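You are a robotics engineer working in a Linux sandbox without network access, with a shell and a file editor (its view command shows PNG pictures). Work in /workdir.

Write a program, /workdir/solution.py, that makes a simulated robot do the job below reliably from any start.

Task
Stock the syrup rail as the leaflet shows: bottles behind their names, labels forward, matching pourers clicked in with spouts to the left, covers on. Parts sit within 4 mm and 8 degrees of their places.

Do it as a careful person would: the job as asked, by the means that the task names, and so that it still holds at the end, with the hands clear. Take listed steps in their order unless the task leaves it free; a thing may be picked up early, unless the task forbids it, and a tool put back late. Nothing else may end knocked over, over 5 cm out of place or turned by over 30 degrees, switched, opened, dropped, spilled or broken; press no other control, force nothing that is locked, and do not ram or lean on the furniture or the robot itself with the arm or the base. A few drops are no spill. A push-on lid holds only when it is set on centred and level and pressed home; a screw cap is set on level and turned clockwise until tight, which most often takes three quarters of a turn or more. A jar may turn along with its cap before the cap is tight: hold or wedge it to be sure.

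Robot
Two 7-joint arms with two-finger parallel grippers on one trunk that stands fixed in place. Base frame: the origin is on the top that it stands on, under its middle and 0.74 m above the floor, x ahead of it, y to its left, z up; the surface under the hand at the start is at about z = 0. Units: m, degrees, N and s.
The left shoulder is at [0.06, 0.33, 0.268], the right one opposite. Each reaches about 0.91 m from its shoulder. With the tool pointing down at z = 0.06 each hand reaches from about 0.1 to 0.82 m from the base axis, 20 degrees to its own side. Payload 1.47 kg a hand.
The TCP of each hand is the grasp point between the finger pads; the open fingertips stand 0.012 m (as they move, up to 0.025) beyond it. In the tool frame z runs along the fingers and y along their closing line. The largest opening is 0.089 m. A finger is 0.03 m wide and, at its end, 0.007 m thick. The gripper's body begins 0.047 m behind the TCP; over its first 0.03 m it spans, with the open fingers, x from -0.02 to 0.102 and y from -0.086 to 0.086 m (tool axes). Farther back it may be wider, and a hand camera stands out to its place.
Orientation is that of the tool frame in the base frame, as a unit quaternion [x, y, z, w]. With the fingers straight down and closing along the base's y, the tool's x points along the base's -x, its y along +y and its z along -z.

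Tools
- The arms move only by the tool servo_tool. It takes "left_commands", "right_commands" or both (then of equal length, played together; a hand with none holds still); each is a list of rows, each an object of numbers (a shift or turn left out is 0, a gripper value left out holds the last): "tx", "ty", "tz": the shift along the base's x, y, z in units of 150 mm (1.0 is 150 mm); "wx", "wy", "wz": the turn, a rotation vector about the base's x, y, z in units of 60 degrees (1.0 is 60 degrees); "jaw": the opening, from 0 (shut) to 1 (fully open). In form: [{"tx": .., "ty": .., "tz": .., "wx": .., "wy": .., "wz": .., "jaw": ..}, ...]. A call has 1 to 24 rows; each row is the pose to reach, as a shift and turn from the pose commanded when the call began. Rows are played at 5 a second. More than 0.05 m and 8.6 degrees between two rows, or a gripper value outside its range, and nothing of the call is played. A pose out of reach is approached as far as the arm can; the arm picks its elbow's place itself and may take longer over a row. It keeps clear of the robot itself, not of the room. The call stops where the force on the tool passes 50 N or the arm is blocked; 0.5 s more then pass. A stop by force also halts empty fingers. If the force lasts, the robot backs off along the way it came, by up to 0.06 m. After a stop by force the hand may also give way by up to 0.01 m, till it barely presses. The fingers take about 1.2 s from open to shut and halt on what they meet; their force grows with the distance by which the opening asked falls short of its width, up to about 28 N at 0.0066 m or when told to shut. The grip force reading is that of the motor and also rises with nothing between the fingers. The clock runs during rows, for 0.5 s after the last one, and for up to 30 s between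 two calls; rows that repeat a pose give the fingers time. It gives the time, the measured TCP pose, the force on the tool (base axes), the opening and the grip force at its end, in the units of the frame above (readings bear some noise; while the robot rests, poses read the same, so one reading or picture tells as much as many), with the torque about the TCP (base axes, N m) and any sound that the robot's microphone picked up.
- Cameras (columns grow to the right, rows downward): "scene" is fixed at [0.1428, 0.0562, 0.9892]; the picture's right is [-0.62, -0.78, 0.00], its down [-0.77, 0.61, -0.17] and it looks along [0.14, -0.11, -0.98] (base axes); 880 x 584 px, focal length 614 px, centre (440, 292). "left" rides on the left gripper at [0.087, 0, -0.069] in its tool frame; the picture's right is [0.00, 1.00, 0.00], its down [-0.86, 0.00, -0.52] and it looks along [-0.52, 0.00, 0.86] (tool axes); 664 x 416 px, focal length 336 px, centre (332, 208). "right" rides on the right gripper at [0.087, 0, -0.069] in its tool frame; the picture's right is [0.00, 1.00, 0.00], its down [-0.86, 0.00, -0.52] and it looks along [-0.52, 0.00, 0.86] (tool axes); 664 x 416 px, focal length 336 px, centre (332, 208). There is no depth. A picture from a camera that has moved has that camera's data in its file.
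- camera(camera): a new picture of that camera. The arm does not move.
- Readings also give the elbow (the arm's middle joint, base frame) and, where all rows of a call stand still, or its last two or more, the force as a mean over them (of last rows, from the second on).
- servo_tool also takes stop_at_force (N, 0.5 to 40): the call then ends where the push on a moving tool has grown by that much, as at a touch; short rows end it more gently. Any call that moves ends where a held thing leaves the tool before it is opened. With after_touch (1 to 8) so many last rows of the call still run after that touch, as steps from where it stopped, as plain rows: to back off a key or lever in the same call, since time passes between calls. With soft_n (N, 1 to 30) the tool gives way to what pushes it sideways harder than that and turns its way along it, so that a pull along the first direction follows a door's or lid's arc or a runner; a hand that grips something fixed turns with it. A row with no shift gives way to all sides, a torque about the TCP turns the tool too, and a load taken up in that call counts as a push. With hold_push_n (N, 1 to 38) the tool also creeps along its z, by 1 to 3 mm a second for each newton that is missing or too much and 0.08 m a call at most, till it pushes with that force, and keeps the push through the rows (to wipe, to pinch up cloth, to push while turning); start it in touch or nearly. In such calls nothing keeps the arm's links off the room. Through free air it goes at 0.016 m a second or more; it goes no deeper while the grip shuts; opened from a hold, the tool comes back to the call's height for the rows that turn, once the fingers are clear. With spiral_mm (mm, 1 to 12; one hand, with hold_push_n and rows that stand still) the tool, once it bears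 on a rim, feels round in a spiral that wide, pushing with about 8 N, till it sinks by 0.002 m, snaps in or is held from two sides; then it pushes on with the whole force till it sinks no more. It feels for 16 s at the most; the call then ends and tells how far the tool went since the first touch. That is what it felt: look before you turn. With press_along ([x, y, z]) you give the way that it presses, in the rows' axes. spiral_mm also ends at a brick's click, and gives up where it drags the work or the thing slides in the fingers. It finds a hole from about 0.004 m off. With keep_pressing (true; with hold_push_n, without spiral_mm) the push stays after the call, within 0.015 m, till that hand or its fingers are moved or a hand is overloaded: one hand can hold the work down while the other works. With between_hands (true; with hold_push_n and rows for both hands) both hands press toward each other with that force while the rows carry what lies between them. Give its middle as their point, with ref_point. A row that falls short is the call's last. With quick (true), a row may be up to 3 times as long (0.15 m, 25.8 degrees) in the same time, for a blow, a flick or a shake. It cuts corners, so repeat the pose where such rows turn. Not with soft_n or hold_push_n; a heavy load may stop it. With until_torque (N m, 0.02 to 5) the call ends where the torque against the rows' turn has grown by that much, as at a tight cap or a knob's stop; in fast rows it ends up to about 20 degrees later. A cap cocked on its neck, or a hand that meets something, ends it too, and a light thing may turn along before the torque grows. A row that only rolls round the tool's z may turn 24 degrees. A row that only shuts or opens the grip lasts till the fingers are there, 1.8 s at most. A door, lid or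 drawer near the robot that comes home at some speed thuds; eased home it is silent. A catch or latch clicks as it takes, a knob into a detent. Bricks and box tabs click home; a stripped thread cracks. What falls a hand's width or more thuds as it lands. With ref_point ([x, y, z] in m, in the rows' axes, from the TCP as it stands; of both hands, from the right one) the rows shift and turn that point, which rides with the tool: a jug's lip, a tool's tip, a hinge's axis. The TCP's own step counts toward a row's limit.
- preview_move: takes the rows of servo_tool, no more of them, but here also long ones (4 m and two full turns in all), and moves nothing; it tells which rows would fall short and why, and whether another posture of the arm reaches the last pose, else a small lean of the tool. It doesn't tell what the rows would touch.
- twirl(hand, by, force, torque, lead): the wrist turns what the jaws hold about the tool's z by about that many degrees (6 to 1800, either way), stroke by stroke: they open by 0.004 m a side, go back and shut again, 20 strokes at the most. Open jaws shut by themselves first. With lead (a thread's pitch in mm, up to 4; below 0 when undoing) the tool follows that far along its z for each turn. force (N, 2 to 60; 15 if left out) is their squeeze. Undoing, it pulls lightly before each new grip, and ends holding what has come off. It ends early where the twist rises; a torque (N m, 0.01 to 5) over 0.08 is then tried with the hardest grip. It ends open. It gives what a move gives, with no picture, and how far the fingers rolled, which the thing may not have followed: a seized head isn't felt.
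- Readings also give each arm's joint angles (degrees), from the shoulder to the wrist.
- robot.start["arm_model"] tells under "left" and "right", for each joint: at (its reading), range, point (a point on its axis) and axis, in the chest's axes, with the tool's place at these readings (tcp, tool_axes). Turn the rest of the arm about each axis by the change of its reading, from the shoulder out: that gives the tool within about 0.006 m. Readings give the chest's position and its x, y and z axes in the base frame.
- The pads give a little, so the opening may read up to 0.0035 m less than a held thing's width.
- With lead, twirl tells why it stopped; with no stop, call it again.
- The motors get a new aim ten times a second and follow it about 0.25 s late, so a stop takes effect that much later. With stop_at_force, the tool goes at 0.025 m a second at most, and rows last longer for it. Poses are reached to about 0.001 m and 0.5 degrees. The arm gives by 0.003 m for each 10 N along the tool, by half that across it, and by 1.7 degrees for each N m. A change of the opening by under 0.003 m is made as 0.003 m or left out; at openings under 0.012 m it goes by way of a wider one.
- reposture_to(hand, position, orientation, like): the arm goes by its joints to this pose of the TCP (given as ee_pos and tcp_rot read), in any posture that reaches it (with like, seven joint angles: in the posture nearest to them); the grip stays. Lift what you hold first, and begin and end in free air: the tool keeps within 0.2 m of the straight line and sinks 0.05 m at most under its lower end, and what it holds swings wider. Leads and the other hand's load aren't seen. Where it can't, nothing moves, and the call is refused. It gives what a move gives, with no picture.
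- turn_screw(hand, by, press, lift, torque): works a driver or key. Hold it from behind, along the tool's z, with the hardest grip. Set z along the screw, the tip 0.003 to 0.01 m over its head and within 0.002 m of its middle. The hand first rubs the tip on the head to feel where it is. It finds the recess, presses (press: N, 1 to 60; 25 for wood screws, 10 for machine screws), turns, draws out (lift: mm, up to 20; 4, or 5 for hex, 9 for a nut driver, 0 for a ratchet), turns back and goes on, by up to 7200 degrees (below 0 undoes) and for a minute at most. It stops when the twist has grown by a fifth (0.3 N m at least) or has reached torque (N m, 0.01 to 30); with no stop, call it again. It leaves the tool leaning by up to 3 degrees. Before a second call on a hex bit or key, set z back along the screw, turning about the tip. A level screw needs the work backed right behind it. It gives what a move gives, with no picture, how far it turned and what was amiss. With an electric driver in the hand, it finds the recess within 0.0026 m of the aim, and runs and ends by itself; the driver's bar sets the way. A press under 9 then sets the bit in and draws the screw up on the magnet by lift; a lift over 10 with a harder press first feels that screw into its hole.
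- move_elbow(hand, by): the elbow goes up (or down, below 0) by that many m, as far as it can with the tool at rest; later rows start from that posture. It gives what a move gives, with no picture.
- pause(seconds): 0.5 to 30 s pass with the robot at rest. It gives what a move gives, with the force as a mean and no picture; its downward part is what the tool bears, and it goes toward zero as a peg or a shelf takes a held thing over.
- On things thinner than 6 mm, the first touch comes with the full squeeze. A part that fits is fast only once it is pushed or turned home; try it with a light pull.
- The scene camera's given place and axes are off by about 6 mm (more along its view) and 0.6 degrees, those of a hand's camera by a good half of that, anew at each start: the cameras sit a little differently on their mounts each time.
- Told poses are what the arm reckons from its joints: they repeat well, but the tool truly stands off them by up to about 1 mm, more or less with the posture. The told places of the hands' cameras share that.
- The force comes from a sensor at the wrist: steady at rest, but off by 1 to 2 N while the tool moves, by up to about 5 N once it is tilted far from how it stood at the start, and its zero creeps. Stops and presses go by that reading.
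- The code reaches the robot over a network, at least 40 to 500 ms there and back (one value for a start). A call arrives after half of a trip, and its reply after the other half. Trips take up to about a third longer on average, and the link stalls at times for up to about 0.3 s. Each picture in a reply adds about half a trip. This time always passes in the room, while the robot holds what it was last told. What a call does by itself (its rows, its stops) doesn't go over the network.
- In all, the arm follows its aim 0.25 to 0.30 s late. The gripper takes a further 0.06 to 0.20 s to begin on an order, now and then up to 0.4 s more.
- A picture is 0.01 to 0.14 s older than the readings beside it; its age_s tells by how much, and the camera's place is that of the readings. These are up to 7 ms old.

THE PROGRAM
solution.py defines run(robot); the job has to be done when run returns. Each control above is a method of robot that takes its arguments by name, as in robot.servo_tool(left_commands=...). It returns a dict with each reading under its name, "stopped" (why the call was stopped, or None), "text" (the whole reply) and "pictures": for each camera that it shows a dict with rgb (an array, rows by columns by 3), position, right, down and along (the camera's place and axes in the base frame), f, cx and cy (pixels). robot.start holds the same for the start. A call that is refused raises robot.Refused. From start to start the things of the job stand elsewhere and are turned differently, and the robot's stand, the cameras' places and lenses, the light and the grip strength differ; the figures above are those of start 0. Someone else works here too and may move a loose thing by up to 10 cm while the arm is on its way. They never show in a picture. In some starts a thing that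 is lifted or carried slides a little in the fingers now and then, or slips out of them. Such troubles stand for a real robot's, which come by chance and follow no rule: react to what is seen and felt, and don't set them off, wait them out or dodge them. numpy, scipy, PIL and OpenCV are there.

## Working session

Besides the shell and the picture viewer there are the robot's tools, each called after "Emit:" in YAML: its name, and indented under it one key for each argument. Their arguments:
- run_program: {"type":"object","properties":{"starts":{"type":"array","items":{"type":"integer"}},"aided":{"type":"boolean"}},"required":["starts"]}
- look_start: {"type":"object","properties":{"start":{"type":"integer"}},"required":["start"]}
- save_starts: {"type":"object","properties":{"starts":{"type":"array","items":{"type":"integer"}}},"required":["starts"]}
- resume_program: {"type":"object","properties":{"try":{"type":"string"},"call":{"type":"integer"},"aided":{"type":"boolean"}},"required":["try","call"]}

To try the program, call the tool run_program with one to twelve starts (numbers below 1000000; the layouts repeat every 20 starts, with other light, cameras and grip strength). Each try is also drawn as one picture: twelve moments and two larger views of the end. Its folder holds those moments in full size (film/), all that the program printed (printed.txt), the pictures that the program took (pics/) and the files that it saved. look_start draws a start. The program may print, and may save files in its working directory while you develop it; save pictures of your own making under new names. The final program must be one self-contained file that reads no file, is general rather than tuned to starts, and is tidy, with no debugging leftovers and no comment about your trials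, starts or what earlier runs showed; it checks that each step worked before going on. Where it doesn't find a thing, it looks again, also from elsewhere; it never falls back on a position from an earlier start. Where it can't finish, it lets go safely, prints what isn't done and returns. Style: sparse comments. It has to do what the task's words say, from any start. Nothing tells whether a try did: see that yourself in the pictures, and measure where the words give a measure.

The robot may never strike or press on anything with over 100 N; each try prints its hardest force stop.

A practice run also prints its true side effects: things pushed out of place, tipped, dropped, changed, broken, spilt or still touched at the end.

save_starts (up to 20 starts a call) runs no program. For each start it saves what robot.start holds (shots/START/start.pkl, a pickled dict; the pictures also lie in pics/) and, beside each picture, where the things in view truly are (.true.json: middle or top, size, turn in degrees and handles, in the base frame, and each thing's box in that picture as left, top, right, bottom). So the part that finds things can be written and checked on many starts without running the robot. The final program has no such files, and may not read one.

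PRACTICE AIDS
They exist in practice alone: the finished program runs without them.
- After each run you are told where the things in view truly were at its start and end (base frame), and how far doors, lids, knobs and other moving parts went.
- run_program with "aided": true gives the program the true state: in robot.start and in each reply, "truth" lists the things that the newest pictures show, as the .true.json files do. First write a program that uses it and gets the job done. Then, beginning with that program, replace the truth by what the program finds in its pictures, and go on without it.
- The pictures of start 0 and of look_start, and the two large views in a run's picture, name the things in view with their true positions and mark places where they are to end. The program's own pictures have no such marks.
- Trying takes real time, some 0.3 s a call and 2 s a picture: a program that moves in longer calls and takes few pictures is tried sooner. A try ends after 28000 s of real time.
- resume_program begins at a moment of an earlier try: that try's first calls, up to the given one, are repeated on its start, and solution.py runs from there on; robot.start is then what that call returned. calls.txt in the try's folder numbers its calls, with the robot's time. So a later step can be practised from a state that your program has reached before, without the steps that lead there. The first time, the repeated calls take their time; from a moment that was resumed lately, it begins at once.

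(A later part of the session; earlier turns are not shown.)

```bash
cd /workdir && wc -l src/*.py && cat src/j1.py
```

```text
  217 src/a_aided.py
   90 src/a_motion.py
  101 src/dev.py
  443 src/j1.py
  181 src/m1.py
   32 src/probe1.py
   34 src/probe2.py
  338 src/v1.py
   68 src/v2.py
   10 src/x_bottles.py
 1514 total


TRIES = 4
OVERVIEWS = [(0.38, -0.06, 0.39, 0), (0.34, -0.1, 0.37, -90), (0.42, 0.08, 0.39, -20), (0.26, -0.06, 0.39, 190)]


class Thing:
    def __init__(self, shape, syrup, foot):
        self.shape, self.syrup, self.foot = shape, syrup, foot
        self.views = []

    def posts(self):
        return [(*self.foot[:2], radius, self.foot[2] + top) for radius, top in self.shape.bulk]

    def hides(self, point, eye):
        line = np.linspace(point, eye, 60)
        return any(np.any((apart(line, self.foot) < radius) & (line[:, 2] < top)) for _, _, radius, top in self.posts())

    def replaces(self, other):
        if self.syrup and (self.shape, self.syrup) == (other.shape, other.syrup):
            return True
        return np.linalg.norm(self.foot - other.foot) < 0.022


class Job:
    def __init__(self, robot):
        self.robot, self.arm = robot, Arm(robot)
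        self.mount, self.rail, self.slots = np.zeros(6), None, None
        self.things, self.placed, self.doubted = [], {}, []
        self.held, self.origin = None, None

    def look(self):
        return View(self.robot.camera(camera='left')['pictures']['left'], self.mount)

    def remember(self, thing):
        self.things = [other for other in self.things if not thing.replaces(other)] + [thing]

    def posts(self, without=None):
        posts = TRUNK + [post for thing in self.things if thing not in (without, self.held) for post in thing.posts()]
        if self.rail:
            posts += [(*self.rail.at(back, left)[:2], 0.014, RAIL_TOP)
                      for back in (-0.021, 0.021) for left in np.linspace(-0.136, 0.136, 14)]
            # The leaflet leans back behind the rail.
            posts += [(*self.rail.at(10 + back, 0)[:2], 10, top)
                      for back, top in ((0.125, 0.05), (0.145, 0.1), (0.165, 0.17), (0.19, 0.27))]
        return np.array(posts)

    def way(self, pose):
        """The stops on a clear way to a pose: straight, or else over everything."""
        if clearance(np.linspace(self.arm.pose, pose, 24), self.posts()) > MARGIN:
            return [pose]
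        return [stop for stop in (raised(self.arm.pose), raised(pose), pose) if stop is not None]

    def travel(self, pose):
        for stop in self.way(pose):
            self.arm.move(stop)

    def choose(self, position, wish, gripped=None, depth=0.0, aside=0.0, leans=LEANS):
        """A pose at a position, headed near a wish, with room and reach for the hand down to a depth."""
        posts, options, refused = self.posts(gripped), [], []
        for turn in np.arange(-180, 180, 5):
            pose = posed(position + aside * unit(wish + turn), wish + turn, leans)
            if pose is not None and raised(pose) is not None:
                low = shifted(pose, -depth * UP)
                room = clearance(np.vstack([np.linspace(low, pose, 3), np.linspace(pose, raised(pose), 5)]), posts)
                if room > -0.003:
                    options.append((abs(turn) + 2 * pose[4] + 15000 * max(MARGIN - room, 0), pose, low))
        for _, pose, low in sorted(options, key=lambda option: option[0]):
            if all(abs(pose[3] - heading) > 14 for heading in refused):
                if self.arm.reaches(self.way(pose) + [low]):
                    DEV.say('    choose', pose, 'wish', round(wrap(wish)), 'room', round(clearance(np.linspace(low, pose, 3), posts) * 1e3), refused) if depth or refused else 0  #DEV
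                    return pose
                refused.append(pose[3])
        raise Setback('the hand has no room or reach')

    def look_from(self, position, heading):
        """A view from a position, or from as near to it as the arm gets; None if it has no way there."""
        for pull in np.arange(0, 0.35, 0.02):
            pose = posed(position - pull * unit(outward(position)), heading, [0])
            if pose is not None:
                if clearance(pose[None], self.posts()) < MARGIN or not self.arm.reaches(self.way(pose)):
                    break
                self.travel(pose)
                return self.look()
        return None

    def overviews(self):
        views = (self.look_from(np.array(pose[:3]), pose[3]) for pose in OVERVIEWS)
        return (view for view in views if view)

    def survey(self, view, shape):
        """The loose things of a shape in a view, the likeliest first."""
        found = []
        for syrup in [s for s in SYRUPS if (shape.name, s) not in self.placed] if shape.tint else [None]:
            hits = [(fit - 0.3 * any(apart(foot, place) < 0.01 for place in self.doubted), foot)
                    for fit, foot in search(view, shape, self.rail.middle, syrup) if fit > shape.least_fit
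                    and not any(thing.hides(foot + 0.03 * UP, view.position) for thing in self.placed.values())]
            found += [(fit, Thing(shape, syrup, foot))
                      for fit, foot in sorted(hits, key=lambda hit: -hit[0])[:1 if syrup else 4]]
        for _, thing in found:
            self.remember(thing)
        DEV.survey(found, self)  #DEV
        return [thing for _, thing in found]

    def prepare(self):
        """Clear the right arm away, find the rail, calibrate the camera on it and read its names."""
        self.arm.move(raised(self.arm.pose, 0.37))
        self.arm.move(posed(np.array([0.4, 0.12, 0.39]), -60))
        self.arm.jaws(OPENING)
        park_right_arm(self.robot)
        for overview in self.overviews():
            rail, fit = find_rail(overview)
            DEV.say('rail', rail.middle, rail.turn, fit)  #DEV
            if fit > 0.6:
                break
        else:
            raise Setback('the rail was not found')
        views = [overview]
        for back, left, height, heading in ((0, 0.08, 0.28, 0), (0, -0.06, 0.28, -90), (-0.07, 0, 0.3, 190)):
            views.append(self.look_from(np.r_[rail.at(back, left)[:2], height], rail.turn + heading))
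        views = [view for view in views if view]
        self.mount, self.rail = calibrate(views, rail)
        DEV.calibrated(self, views)  #DEV
        self.slots = self.rail.names(views[-1])
        for left in (0.05, -0.05):
            if not self.slots:
                view = self.look_from(self.rail.at(-0.09, left) + 0.22 * UP, self.rail.turn + 200)
                self.slots = view and self.rail.names(view)
        if not self.slots:
            raise Setback('the names on the rail could not be read')
        for shape in (BOTTLE, POURER, COVER):
            self.survey(overview, shape)

    def find(self, shape, syrup):
        """Look for a loose thing round where it was last seen, then over the whole board."""
        def wanted(things):
            return [thing for thing in things if thing.shape is shape and thing.syrup in (syrup, None)
                    and thing not in self.placed.values()]

        known = [thing.foot for thing in wanted(self.things)]
        near = np.r_[np.mean(known or [self.rail.middle], axis=0)[:2], 0.31]
        nearby = (self.look_from(near + 0.03 * unit(heading), heading)
                  for heading in outward(near) + np.array([-45, 50, 135, -130]))
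        for view in chain(nearby, self.overviews()):
            found = wanted(self.survey(view, shape)) if view else []
            if found:
                return found[0]
        raise Setback(f'the {shape.name} was not found')

    def observe(self, thing, heading, aside=0.0):
        """Take one more view of a thing from just above it, and correct its place."""
        shape, first = thing.shape, not thing.views
        self.travel(self.choose(thing.foot + (shape.bulk[-1][1] + 0.04) * UP, heading, aside=aside))
        thing.views.append(self.look())
        reach, depths = (0.01, (-0.012, -0.006, 0, 0.006)) if first else (0.003, (-0.003, 0, 0.003))
        foot, _ = locate(thing.views, shape, thing.foot, reach, depths)
        DEV.located('observe', thing, foot, likeness(thing.views[-1:], shape, foot), self)  #DEV
        if likeness(thing.views[-1:], shape, foot) < shape.least_fit:
            self.doubted.append(thing.foot)
            raise Setback(f'the {shape.name} is not where it was expected')
        thing.foot = foot

    def inspect(self, thing):
        """Two fresh views of a thing that stands in the rail."""
        thing.views = []
        for heading in sorted(self.rail.turn + np.array([-205, -125]), key=lambda h: abs(h - self.arm.pose[3])):
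            self.observe(thing, heading, aside=0.02)

    def label(self, bottle):
        """The bearing of a bottle's label, looking from more sides till an end of it shows."""
        for side in (1, -1, 1):
            angle, ends = label_bearing(bottle.views, bottle.foot)
            if ends and len(bottle.views) > 1:
                break
            self.observe(bottle, angle + side * (-45 if wrap(angle - outward(bottle.foot)) > 0 else 45))
        return label_bearing(bottle.views, bottle.foot)[0]

    def label_error(self, bottle):
        return DEV.angle('label', bottle, wrap(self.rail.turn + 180 - self.label(bottle)))  #DEV
        return wrap(self.rail.turn + 180 - self.label(bottle))

    def bottle_error(self, pourer):
        """The label's error, as the views of the pourer on that bottle show it."""
        angle, ends = label_bearing(pourer.views, np.r_[pourer.foot[:2], BOTTLE.seat])
        DEV.angle(f'label{ends}', self.placed['bottle', pourer.syrup], wrap(self.rail.turn + 180 - angle))  #DEV
        return wrap(self.rail.turn + 180 - angle) if ends else 0.0

    def spout_error(self, pourer):
        return DEV.angle('spout', pourer, wrap(self.rail.turn + 90 - spout_bearing(pourer.views, pourer.foot)[0]))  #DEV
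        return wrap(self.rail.turn + 90 - spout_bearing(pourer.views, pourer.foot)[0])

    def grip(self, thing, wish):
        arm, shape = self.arm, thing.shape
        depth = shape.bulk[-1][1] + 0.03 - shape.pinch
        self.travel(self.choose(thing.foot + (shape.pinch + depth) * UP, wish, thing, depth))
        if arm.lower(thing.foot[2] + shape.pinch, 5):
            raise Setback(f'the fingers met something beside the {shape.name}')
        foot, fit = locate([self.look()], shape, thing.foot, 0.005, free_height=False)
        DEV.located('around', thing, foot, fit, self)  #DEV
        if fit < 0.3 or apart(foot, thing.foot) > 0.004:
            raise Setback(f'the {shape.name} is not between the fingers')
        arm.jaws(0)
        if abs(arm.width - shape.width) > 0.004:
            raise Setback(f'the fingers did not close on the {shape.name}')

    def check_grip(self):
        if abs(self.arm.width - self.held.shape.width) > 0.005:
            raise Setback(f'the {self.held.shape.name} slipped out of the fingers')

    def release(self, thing):
        self.arm.jaws(OPENING)
        self.held = None
        self.arm.move(raised(self.arm.pose, thing.foot[2] + thing.shape.bulk[-1][1] + 0.03), step=0.02)

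    def lane(self, goal):
        """A low way for a held bottle, as its foot's height and the corners.

        Should it slip, its fall is short, but long enough to clear the fingers, which would drag it over.
        """
        posts, start = self.posts(), self.arm.position
        corners = [self.rail.at(back, left) for back in (-0.15, -0.12, -0.095, -0.078, -0.069, -0.04)
                   for left in np.arange(-0.28, 0.2, 0.02)]
        gate = goal - max((goal - self.rail.middle) @ self.rail.back + 0.076, 0) * self.rail.back
        for height, end in ((BOARD_TOP + 0.035, gate), (RAIL_TOP + 0.025, goal)):
            if start[2] < height + BOTTLE.pinch + 0.02:
                way = route(start, end, corners, BOTTLE.bulk[0][0], posts[posts[:, 3] > height - 0.008])
                if way:
                    return height, way
        return 0.18, [goal[:2]]

    def carry(self, pose):
        """Take what the hand holds to a pose: a bottle between the others, and all else over them."""
        arm, shape = self.arm, self.held.shape
        height, way = self.lane(pose[:3]) if shape is BOTTLE else (0.24, [pose[:2]])
        DEV.say('    route', np.array(way).ravel(), height)  #DEV
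        height += shape.pinch
        over, twist = raised(pose, height), arm.pose[3] - outward(arm.pose)
        stops = [raised(arm.pose, height)]
        stops += [np.r_[corner, height, outward(corner) + twist, over[4:]] for corner in way]
        for stop in stops + [np.r_[way[-1], height, over[3:]], np.r_[way[-1], over[2:]], over, pose]:
            arm.move(stop, step=0.025)
            self.check_grip()

    def aim(self, syrup):
        """Line the held thing up over its place; gives the pads' height when it is home."""
        arm, shape, view = self.arm, self.held.shape, self.look()
        foot, fit = locate_held(view, shape, arm.position, arm.pose[3])
        DEV.located('held', self.held, foot, fit, self); DEV.inhand(self, foot)  #DEV
        if fit < 0.3:
            raise Setback(f'the {shape.name} is not straight in the fingers')
        if shape is BOTTLE:
            empty = [self.slots[s] for s in SYRUPS if s != syrup and (shape.name, s) not in self.placed]
            rail = refit_rail([view], self.rail, empty, (3, 2))
            place, fit = rail.hole(self.slots[syrup]), rail.fit(view, empty)
        else:
            base = self.base(shape, syrup)
            place, fit = locate([view], base.shape, base.foot, 0.003, free_height=False)
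        DEV.say('    target', (place - self.place(shape, syrup))[:2] * 1e3, round(fit, 2), 'shift', (place - foot)[:2] * 1e3)  #DEV
        if fit < 0.25:
            raise Setback(f'the place for the {shape.name} is not where it was expected')
        home = shape.seat + arm.position[2] - foot[2]
        arm.move(shifted(arm.pose, np.r_[(place - foot)[:2], 0]), step=0.005)
        return home

    def base(self, shape, syrup):
        return self.placed[BOTTLE.name if shape is POURER else POURER.name, syrup]

    def place(self, shape, syrup):
        spot = self.rail.hole(self.slots[syrup]) if shape is BOTTLE else self.base(shape, syrup).foot
        return np.r_[spot[:2], shape.seat]

    def set_down(self, syrup):
        """Lower the held thing into its place, feeling for the opening if it lands on the rim."""
        arm, shape = self.arm, self.held.shape
        above = arm.pose[2]
        for feel in (False, False, True):
            home = self.aim(syrup)
            touched = arm.lower(home - 0.008, 5)
            DEV.say('    down', touched, round((arm.position[2] - home) * 1e3, 1), arm.push, arm.width)  #DEV
            self.check_grip()
            if feel and arm.position[2] > home + 0.006:
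                arm.read(self.robot.servo_tool(left_commands=[{}] * 3, hold_push_n=8, spiral_mm=4,
                                               press_along=[0, 0, -1]), resync=True)
                arm.lower(home - 0.008, 3)
            if touched and arm.position[2] < home + 0.006:
                return
            arm.move(at_height(arm.pose, above), step=0.02)
        raise Setback(f'the {shape.name} did not go into its place')

    def transfer(self, thing, syrup):
        shape, place = thing.shape, self.place(thing.shape, syrup)
        self.observe(thing, self.arm.pose[3])
        if shape is BOTTLE:
            turn = self.label_error(thing)
        else:
            self.observe(thing, outward(thing.foot) + (40 if self.arm.pose[3] < outward(thing.foot) else -40))
            turn = self.spout_error(thing) if shape is POURER else outward(place) - outward(thing.foot)
        # Share the turn between the two ends of the wrist's range.
        self.grip(thing, outward(thing.foot) - wrap(turn - outward(place) + outward(thing.foot)) / 2)
        self.held, self.origin = thing, self.arm.pose
        above = np.r_[place[:2], shape.entry + shape.pinch + 0.025]
        pose = self.choose(above, self.origin[3] + turn, thing if shape is BOTTLE else self.base(shape, syrup),
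                           above[2] - shape.seat - shape.pinch, leans=self.origin[4:5])
        self.arm.move(shifted(self.arm.pose, 0.025 * UP), step=0.0125)
        self.carry(pose)
        self.set_down(syrup)
        thing.foot = place
        self.release(thing)

    def covered(self, place):
        """Whether a cover shows at a place; being clear, it may do so from one side only."""
        for heading in (-125, -60, -205):
            self.travel(self.choose(place + 0.095 * UP, self.rail.turn + heading, aside=0.02))
            fit = locate([self.look()], SEATED_COVER, place, 0.002, free_height=False)[1]
            DEV.say('    covered', round(fit, 2))  #DEV
            if fit > 0.45:
                return True
        return False

    def arrived(self, shape, syrup):
        """Whether a thing is seen to sit in its place."""
        place = self.place(shape, syrup)
        thing = Thing(shape, syrup, place)
        if shape is COVER:
            seen = self.covered(place)
        else:
            try:
                self.inspect(thing)
                seen = np.linalg.norm(thing.foot - place) < 0.0045
            except Setback:
                seen = False
        if seen:
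            self.remember(thing)
            self.placed[shape.name, syrup] = thing
        return seen

    def bring(self, shape, syrup):
        if self.origin is not None and self.arrived(shape, syrup):
            return
        self.transfer(self.find(shape, syrup), syrup)
        if not self.arrived(shape, syrup):
            raise Setback(f'the {shape.name} does not sit in its place')

    def turn(self, thing, error, tolerance):
        """Turn a thing where it stands till its error is within a tolerance."""
        if len(thing.views) < 2:
            self.inspect(thing)
        for _ in range(TRIES):
            by = error(thing)
            if abs(by) <= tolerance:
                return
            thing.views = []
            self.grip(thing, outward(thing.foot) + np.clip(-60, -140 - min(by, 0), 140 - max(by, 0)))
            self.arm.move(shifted(self.arm.pose, np.zeros(3), by))
            self.release(thing)
            self.inspect(thing)
        raise Setback(f'the {thing.shape.name} did not turn to its bearing')

    def click(self, pourer):
        arm = self.arm
        self.turn(pourer, lambda thing: self.spout_error(thing) - self.bottle_error(thing), 3)
        pourer.views = []
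        self.grip(pourer, self.rail.turn - 90)
        unloaded = arm.push
        clicked = arm.press(42)
        if not clicked:
            # A pourer that is fast lifts its bottle.
            arm.move(shifted(arm.pose, 0.006 * UP), step=0.003)
            clicked = unloaded - arm.weigh() > 2
            arm.lower(arm.pose[2] - 0.01, 5)
        self.release(pourer)
        if not clicked:
            raise Setback('the pourer did not click in')

    def stand_up(self):
        """Hold a pourer that hangs by its spout upright, low over a free part of the board."""
        arm, loose = self.arm, np.array([thing.foot for thing in self.things if thing is not self.held])
        spot = max((self.rail.at(-0.135, left) for left in (0, 0.06, -0.06)),
                   key=lambda spot: min(apart(loose, spot).min(), 0.12))
        arm.move(raised(arm.pose, 0.29), step=0.02)
        for height in (0.29, 0.11):
            arm.move(np.r_[spot[:2], height, outward(spot), 0, 0], step=0.02)
        foot, fit = locate([self.look()], POURER, arm.position - POURER.pinch * UP, 0.012,
                           np.arange(-0.036, -0.008, 0.006), free_height=False)
        sway = -np.degrees(np.arctan2((foot - arm.position) @ unit(arm.pose[3] + 90), 0.025))
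        DEV.located('hanging', self.held, foot, fit, self); DEV.say('    sway', sway)  #DEV
        if fit > 0.35:
            arm.move(np.r_[arm.pose[:5], sway])
        DEV.shot(self.held)  #DEV

    def recover(self):
        """Set down what the hand still holds, open it and rise."""
        arm, thing = self.arm, self.held
        for _ in range(2):
            with suppress(Setback):
                if thing and abs(arm.width - thing.shape.width) < 0.005:
                    self.carry(shifted(self.origin, 0.025 * UP))
                elif thing and thing.shape is POURER and arm.width > 0.002:
                    self.stand_up()
                break
        if thing:
            if arm.width > 0.002:
                arm.lower(BOARD_TOP + 0.02, 5)
            thing.foot = np.r_[arm.position[:2], thing.shape.rest]
        arm.jaws(OPENING)
        self.held = None
        arm.move(raised(arm.pose), step=0.02)

    def retry(self, step, *arguments):
        for _ in range(TRIES):
            try:
                return step(*arguments)
            except (Setback, self.robot.Refused) as setback:
                reason = str(setback)
                DEV.say('SETBACK', reason, 'width', self.arm.width, self.arm.pose); held = self.held; DEV.shot(held)  #DEV
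                self.recover()
                DEV.shot(held)  #DEV
        raise Setback(reason)

    def stock(self, shape, syrup):
        DEV.step(self, shape, syrup)  #DEV
        self.doubted, self.origin = [], None
        self.retry(self.bring, shape, syrup)
        thing = self.placed[shape.name, syrup]
        if shape is BOTTLE:
            self.retry(self.turn, thing, self.label_error, 3)
        elif shape is POURER:
            self.retry(self.click, thing)
            # Once clicked in, the pourer turns its bottle along.
            self.retry(self.turn, thing, lambda thing: (self.spout_error(thing) + self.bottle_error(thing)) / 2, 3)


def run(robot):
    job = Job(robot)
    steps = [(shape, syrup) for shape in (BOTTLE, POURER, COVER) for syrup in SYRUPS]
    try:
        job.prepare()
        while steps:
            job.stock(*steps[0])
            steps.pop(0)
        job.arm.move(raised(job.arm.pose, 0.33))
    except (Setback, robot.Refused) as setback:
        print(f'Stopped because {setback}. Not done:', ', '.join(f'{syrup} {shape.name}' for shape, syrup in steps))
```

```bash
cd /workdir && cat src/m1.py && cat src/dev.py && cat build.py && ls src
```

```text
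SHOULDER = np.array([0.06, 0.33, 0.268])
FULL_OPENING, OPENING = 0.0888, 0.046
PAD = 0.012
TWIST_LIMIT, WRIST_REACH = 152, 0.618
TRAVEL, MARGIN = 0.27, 0.012
LEANS = np.arange(0, 45, 2)

# A pose is x, y, z of the middle of the pads, the heading of the camera's side of the hand,
# the fingers' lean toward that side, and their sway across it.
# Spheres (x, y, z, radius) round the open hand, in tool axes from the middle of the pads:
HAND = np.array([(0, 0, -0.105, 0.042), (0, 0, -0.15, 0.047), (0, 0, -0.2, 0.055), (0, 0, -0.26, 0.075),
                 (-0.045, 0, -0.125, 0.03), (0.087, 0, -0.081, 0.023), (0.06, 0, -0.115, 0.025)]
                + [(x, side * (OPENING / 2 + y), z, radius) for side in (-1, 1) for x, y, z, radius in
                   [(0, 0.023, -0.072, 0.02), (0, 0.015, -0.04, 0.018), (-0.009, 0.006, -0.017, 0.009),
                    (0.009, 0.006, -0.017, 0.009), (-0.009, 0.003, 0.006, 0.007), (0.009, 0.003, 0.006, 0.007)]])
# Posts (x, y, radius, top) round the robot's own shoulders and camera mast.
TRUNK = [(0.06, 0.33, 0.09, 0.4), (0.06, -0.33, 0.09, 0.4), (0.02, 0.0, 0.06, 1.0)]


class Setback(Exception):
    """A step did not go as expected."""


def tool_axes(poses):
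    return Rotation.from_euler('ZYX', poses[..., 3:] * [1, -1, 1] + [0, 0, 180], degrees=True).as_matrix()


def outward(position):
    return bearing(position[:2] - SHOULDER[:2])


def shifted(pose, by, turn=0.0):
    return pose + np.r_[by, turn, 0, 0]


def at_height(pose, height):
    return np.r_[pose[:2], height, pose[3:]]


def posed(position, heading, leans=LEANS):
    """The pose with the first of these leans that the wrist reaches, or None."""
    twist = wrap(heading - outward(position))
    poses = np.array([[*position, outward(position) + twist, lean, 0] for lean in leans])
    fingers = tool_axes(poses)[:, :, 2]
    arm = position - (0.247 + PAD) * fingers - SHOULDER
    along = (arm * fingers).sum(axis=1)
    across = np.linalg.norm(np.cross(arm, fingers), axis=1) - 0.076
    reached = poses[np.hypot(along, across) <= WRIST_REACH]
    return reached[0] if len(reached) and abs(twist) <= TWIST_LIMIT else None


def raised(pose, height=TRAVEL):
    """A pose brought up to a height, leaning further where its reach needs that."""
    if pose[2] > height - 0.002:
        return pose
    heading = outward(pose) + np.clip(pose[3] - outward(pose), 1 - TWIST_LIMIT, TWIST_LIMIT - 1)
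    return posed(np.r_[pose[:2], height], heading, LEANS[LEANS > pose[4] - 1.5])


def clearance(poses, posts):
    """The open hand's least distance from upright posts over some poses."""
    centres = (poses[:, None, :3] + HAND[:, :3] @ tool_axes(poses).transpose(0, 2, 1))[:, :, None]
    aside = np.linalg.norm(centres[..., :2] - posts[:, :2], axis=-1) - posts[:, 2]
    above = centres[..., 2] - posts[:, 3]
    gaps = np.hypot(np.maximum(aside, 0), np.maximum(above, 0)) + np.minimum(np.maximum(aside, above), 0)
    return float((gaps - HAND[:, 3:]).min())


def route(start, goal, corners, radius, posts):
    """A short, clear way between posts for a round thing, by two of the corners at most; None if there is none."""
    points = np.vstack([start, goal, corners])[:, :2]
    offsets, spans = (posts[:, :2] - points[:, None])[:, None], (points - points[:, None])[:, :, None]
    lengths = np.linalg.norm(spans, axis=-1)
    shares = np.clip((offsets * spans).sum(axis=-1) / (lengths ** 2 + 1e-12), 0, 1)
    gaps = np.linalg.norm(offsets - shares[..., None] * spans, axis=-1) - posts[:, 2] - radius
    blocked = (gaps < np.minimum(gaps[0, 0] - 0.001, 0.6 * MARGIN)).any(axis=-1)
    tight = np.maximum(1.5 * MARGIN - gaps.min(axis=-1), 0)
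    costs = (lengths[..., 0] + 0.02 + 8 * tight) * (lengths[..., 0] > 0) + 10 * blocked
    totals = costs[0][:, None] + costs + costs[1]
    best = np.unravel_index(np.argmin(totals), totals.shape)
    return [points[i] for i in dict.fromkeys(best) if i > 1] + [points[1]] if totals.min() < 10 else None


def row(shift, turn):
    return dict(zip(('tx', 'ty', 'tz', 'wx', 'wy', 'wz'), map(float, [*shift / 0.15, *turn / 60])))


def park_right_arm(robot):
    """Fold the right arm up over its shoulder, out of the left one's way."""
    start, goal = np.array(robot.start['right_ee_pos']), np.array([0.52, -0.27, 0.38])
    turn = outward(start * [1, -1, 1]) - outward(goal * [1, -1, 1])
    robot.servo_tool(right_commands=[dict(row(share * (goal - start), share * turn * UP), jaw=0.25)
                                     for share in np.linspace(0.1, 1, 12)])
    robot.move_elbow(hand='right', by=0.25)

    joints, model = [95, 4, -87, 50, 0, 45, 0], robot.start['arm_model']['right']
    position, axes = np.array(model['tcp']), Rotation.from_matrix(np.transpose(model['tool_axes']))
    for angle, at, point, axis in reversed(list(zip(joints, model['at'], model['point'], model['axis']))):
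        swing = Rotation.from_rotvec(np.array(axis) * (angle - at), degrees=True)
        position, axes = point + swing.apply(position - point), swing * axes
    reply = robot.reposture_to(hand='right', position=(position + SHOULDER[2] * UP).tolist(),
                               orientation=axes.as_quat().tolist(), like=joints)
    if reply['right_ee_pos'][2] < 0.7:
        raise Setback('the right arm did not get out of the way')


class Arm:
    """The left arm; pose is what it was last told, position where the pads are."""

    def __init__(self, robot):
        self.robot = robot
        self.read(robot.start, resync=True)

    def read(self, reply, resync=False):
        axes = Rotation.from_quat(reply['left_tcp_rot'])
        self.position = reply['left_ee_pos'] + axes.apply(PAD * UP)
        self.width, self.push = reply['left_grip_width'], reply['left_force'][2]
        if resync or reply['stopped'] or 'out of reach' in reply['text']:
            heading, pitch, roll = axes.as_euler('ZYX', degrees=True)
            near = outward(self.position) + reply['left_joint angles'][6]
            self.pose = np.r_[self.position, near + wrap(heading - near), -pitch, wrap(roll - 180)]
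        return reply

    def rows(self, poses):
        poses = np.vstack([self.pose, poses])
        axes = tool_axes(poses)
        tcps = poses[:, :3] - PAD * axes[:, :, 2]
        turns = Rotation.from_matrix(axes @ axes[0].T).as_rotvec(degrees=True)
        for before, turn in zip(turns, turns[1:]):
            if np.linalg.norm(turn - before) > 180:
                turn *= 1 - 360 / np.linalg.norm(turn)
        return [row(tcp - tcps[0], turn) for tcp, turn in zip(tcps[1:], turns[1:])]

    def reaches(self, stops):
        stops = [self.pose] + stops
        poses = [np.linspace(a, b, 24 // (len(stops) - 1) + 1)[1:] for a, b in zip(stops, stops[1:])]
        return 'every row is in reach' in self.robot.preview_move(left_commands=self.rows(np.vstack(poses)))['text']

    def play(self, poses, **options):
        reply = self.robot.servo_tool(left_commands=self.rows(poses), **options)
        self.pose = poses[-1]
        return self.read(reply)

    def move(self, pose, step=0.04):
        change = pose - self.pose
        count = int(np.ceil(max(np.linalg.norm(change[:3]) / step, abs(change[3:]).sum() / 8) - 0.02))
        if not count:
            return
        shares = np.r_[0.4, 1:count, count - 0.4, count] / count if count > 2 else np.arange(1, count + 1) / count
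        for poses in np.array_split(self.pose + shares[:, None] * change, len(shares) // 23 + 1):
            reply = self.play(poses)
            if reply['stopped'] or np.linalg.norm(self.position - poses[-1, :3]) > 0.004:
                self.read(reply, resync=True)
                raise Setback(reply['stopped'] or 'the arm fell short')

    def lower(self, height, force):
        """Go down to a height; tells whether a touch ended that early."""
        count = int(np.clip(np.ceil((self.pose[2] - height) / 0.01), 1, 24))
        poses = np.linspace(self.pose, at_height(self.pose, height), count + 1)[1:]
        return bool(self.play(poses, stop_at_force=force)['stopped'])

    def jaws(self, opening):
        self.read(self.robot.servo_tool(left_commands=[{'jaw': opening / FULL_OPENING}]))

    def weigh(self):
        self.read(self.robot.pause(seconds=0.5))
        return self.push

    def press(self, limit):
        """Push straight down, harder and harder; tells whether something clicked."""
        start, unloaded, clicked = self.position, self.push, False
        for _ in range(40):
            reply = self.play(shifted(self.pose, np.r_[(start - self.position)[:2], -0.002])[None])
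            clicked = any(sound in str(reply.get('heard')) for sound in ('snap', 'click'))
            if clicked or reply['stopped'] or self.push - unloaded > limit or start[2] - self.position[2] > 0.01:
                break
        DEV.say('    press', _, round(self.push - unloaded, 1), (self.position - start) * 1e3, reply.get('heard'))  #DEV
        self.play(np.linspace(self.pose, np.r_[start[:2], self.position[2], self.pose[3:]], 3)[1:])
        return clicked


import pickle, traceback, time as _time
np.set_printoptions(suppress=True, precision=3, linewidth=220)
PN = dict(honey='yellow', grenadine='red', mint='green', violet='purple')


class Dev:
    def __init__(s):
        s.out = open('log.txt', 'w'); s.log = []; s.truth = []; s.time = 0; s.bias = np.zeros(3); s.all = {}; s.job = None; s.calls = 0
    def say(s, *a):
        print(*a, file=s.out, flush=True)
    def step(s, job, shape, syrup):
        s.say('==', shape.name, syrup, s.time, 'call', s.calls)
        T = lambda t: (t.shape.name, t.syrup, t.foot)
        pickle.dump(dict(mount=job.mount, rail=(*job.rail.middle[:2], job.rail.turn), slots=job.slots, bias=s.bias, things=[T(t) for t in job.things if t not in job.placed.values()],
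                         placed={k: T(t) for k, t in job.placed.items()}), open(f'state_{shape.name}_{syrup}.pkl', 'wb'))
    def restore(s, job, path):
        D = pickle.load(open(path, 'rb')); S = dict(bottle=BOTTLE, pourer=POURER, cover=COVER)
        job.mount, job.rail, job.slots, s.bias = D['mount'], Rail(*D['rail']), D['slots'], D['bias']
        job.things = [Thing(S[a], b, c) for a, b, c in D['things']]
        job.placed = {k: Thing(S[a], b, c) for k, (a, b, c) in D['placed'].items()}
        job.things += list(job.placed.values())
    def wrap(s, robot):
        s.robot = robot
        class P:
            start = robot.start; Refused = robot.Refused
            def __getattr__(p, n):
                def call(**k):
                    r = getattr(robot, n)(**k); s.calls += 1
                    s.time = r.get('time', s.time)
                    if n == 'camera':
                        s.truth = r.get('truth', [])
                        for t in s.truth: s.all[t['name']] = t
                        s.log.append(dict(tag='', what=None, side=k['camera'], pic={a: b for a, b in r['pictures'][k['camera']].items() if a != 'rgb'}, truth=s.truth, pos=s.job and s.job.arm.position, pose=s.job and s.job.arm.pose))
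                    else:
                        extra = [l[:200] for l in r['text'].split('\n') if not l.startswith(('left', 'right', 'chest', 'time')) and l.strip()]
                        extra = [l for l in extra if 'as much as' not in l and 'every row' not in l and 'force on the tool ch' not in l and 'snap' not in l]
                        if extra and n != 'preview_move': s.say('      !', s.calls, n, extra)
                        if 'left_joint angles' in r and abs(r['left_joint angles'][6]) > 168: s.say('      j7', r['left_joint angles'])
                    return r
                return call
        return P()
    def shot(s, thing=None):
        s.job.robot.camera(camera='scene')
        if thing:
            name = {'bottle': f'small {thing.syrup} bottle', 'pourer': f'{PN.get(thing.syrup)} pourer', 'cover': 'dust cover'}[thing.shape.name]
            s.say('    SHOT', s.calls, [(t['centre'], t['yaw'], t['tilt']) for t in s.truth if t['name'] == name])
    def true(s, thing, foot=None):
        name = {'bottle': f'small {thing.syrup} bottle', 'pourer': f'{PN.get(thing.syrup)} pourer', 'cover': 'dust cover'}[thing.shape.name]
        foot = thing.foot if foot is None else foot
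        L = [(np.array([*t['centre'][:2], t['foot_top_z'][0]]) + s.bias, t) for t in s.truth if t['name'] == name]
        return min(L, key=lambda e: np.linalg.norm(e[0] - foot)) if L else (None, None)
    def calibrated(s, job, views):
        t = s.all.get('syrup rail')
        if t: s.bias = np.r_[job.rail.middle[:2] - t['centre'][:2], 0]
        s.say('calib', job.mount[:3] * 1e3, np.degrees(job.mount[3:]), 'bias', s.bias * 1e3, 'turn', round(job.rail.turn, 2), [round(job.rail.fit(v), 2) for v in views], s.time)
    def survey(s, found, job):
        s.log[-1]['tag'] = s.log[-1]['tag'] or 'survey'
        o = []
        for fit, thing in found:
            f, t = s.true(thing)
            o.append(f'{thing.syrup or ""} {fit:.2f}' + (f' e{apart(f, thing.foot) * 1e3:.0f}' if t else f' {thing.foot[:2]}'))
        s.say('  survey', o)
    def located(s, tag, thing, foot, fit, job):
        s.log[-1].update(tag=tag, shape=thing.shape.name, syrup=thing.syrup, foot=foot, fit=fit)
        f, t = s.true(thing, foot)
        s.say(f'    {tag:8s} #{len(s.log)} c{s.calls} h{job.arm.pose[3]:.0f} l{job.arm.pose[4]:.0f} fit {fit:.2f}', foot * 1e3, *(('err', np.round((foot - f) * 1e3, 1), 'tilt', t['tilt']) if t else ()))
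    def inhand(s, job, foot):
        f, t = s.true(job.held, foot); a = job.arm; A = np.array([unit(a.pose[3]), unit(a.pose[3] + 90), UP]); e = a.position - job.held.shape.pinch * UP
        s.say('    slide est', A @ (foot - e) * 1e3, *(('true', A @ (f - e) * 1e3, 'tilt', t['tilt']) if t else ()))
    def angle(s, kind, thing, by):
        f, t = s.true(thing)
        s.say(f'    {kind} by {by:.1f}', *(('true', round(wrap(-90 - t['yaw']), 1), 'err', round(wrap(by + 90 + t['yaw']), 1)) if t else ()))
        return by
    def final(s):
        s.job.robot.camera(camera='scene'); T = s.truth
        s.job.robot.camera(camera='left')
        T = T + [t for t in s.truth if all(np.linalg.norm(np.array(t['centre']) - u['centre']) > .003 for u in T)]
        r = s.all.get('syrup rail')
        if not r: return
        s.say('FINAL rail', r['centre'], r['yaw'], 'time', s.time, 'calls', s.calls)
        for t in T:
            if 'bottle' in t['name'] or t['name'].endswith('pourer') or 'cover' in t['name']:
                d = (np.array(t['centre']) - r['centre']) * 1e3
                s.say('FINAL', t['name'], round(d[0]), round(d[1]), t['foot_top_z'], 'yaw', round(wrap(t['yaw'] + 90)), 'tilt', t['tilt'])


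DEV = Dev()
_run, _init = run, Job.__init__
def _init2(self, robot):
    _init(self, robot); DEV.job = self
Job.__init__ = _init2
def run(robot):
    try:
        _run(DEV.wrap(robot))
        DEV.final()
    except BaseException:
        DEV.say(traceback.format_exc()); raise
    finally:
        pickle.dump(dict(log=DEV.log, mount={'left': DEV.job.mount}, bias={'left': DEV.bias}), open('log.pkl', 'wb'))
import sys
src=''.join(open(f'src/{n}.py').read() for n in ('v1','v2','m1','j1'))
if sys.argv[1]=='final':
    src=''.join(l for l in src.splitlines(True) if not l.rstrip().endswith('#DEV'))
else:
    src+=''.join(open(f'src/{n}.py').read() for n in ['dev']+sys.argv[2:])
open('solution.py','w').write(src); compile(src,'solution.py','exec'); print(len(src.splitlines()),'lines')
a_aided.py
a_motion.py
dev.py
j1.py
m1.py
probe1.py
probe2.py
v1.py
v2.py
x_bottles.py
```

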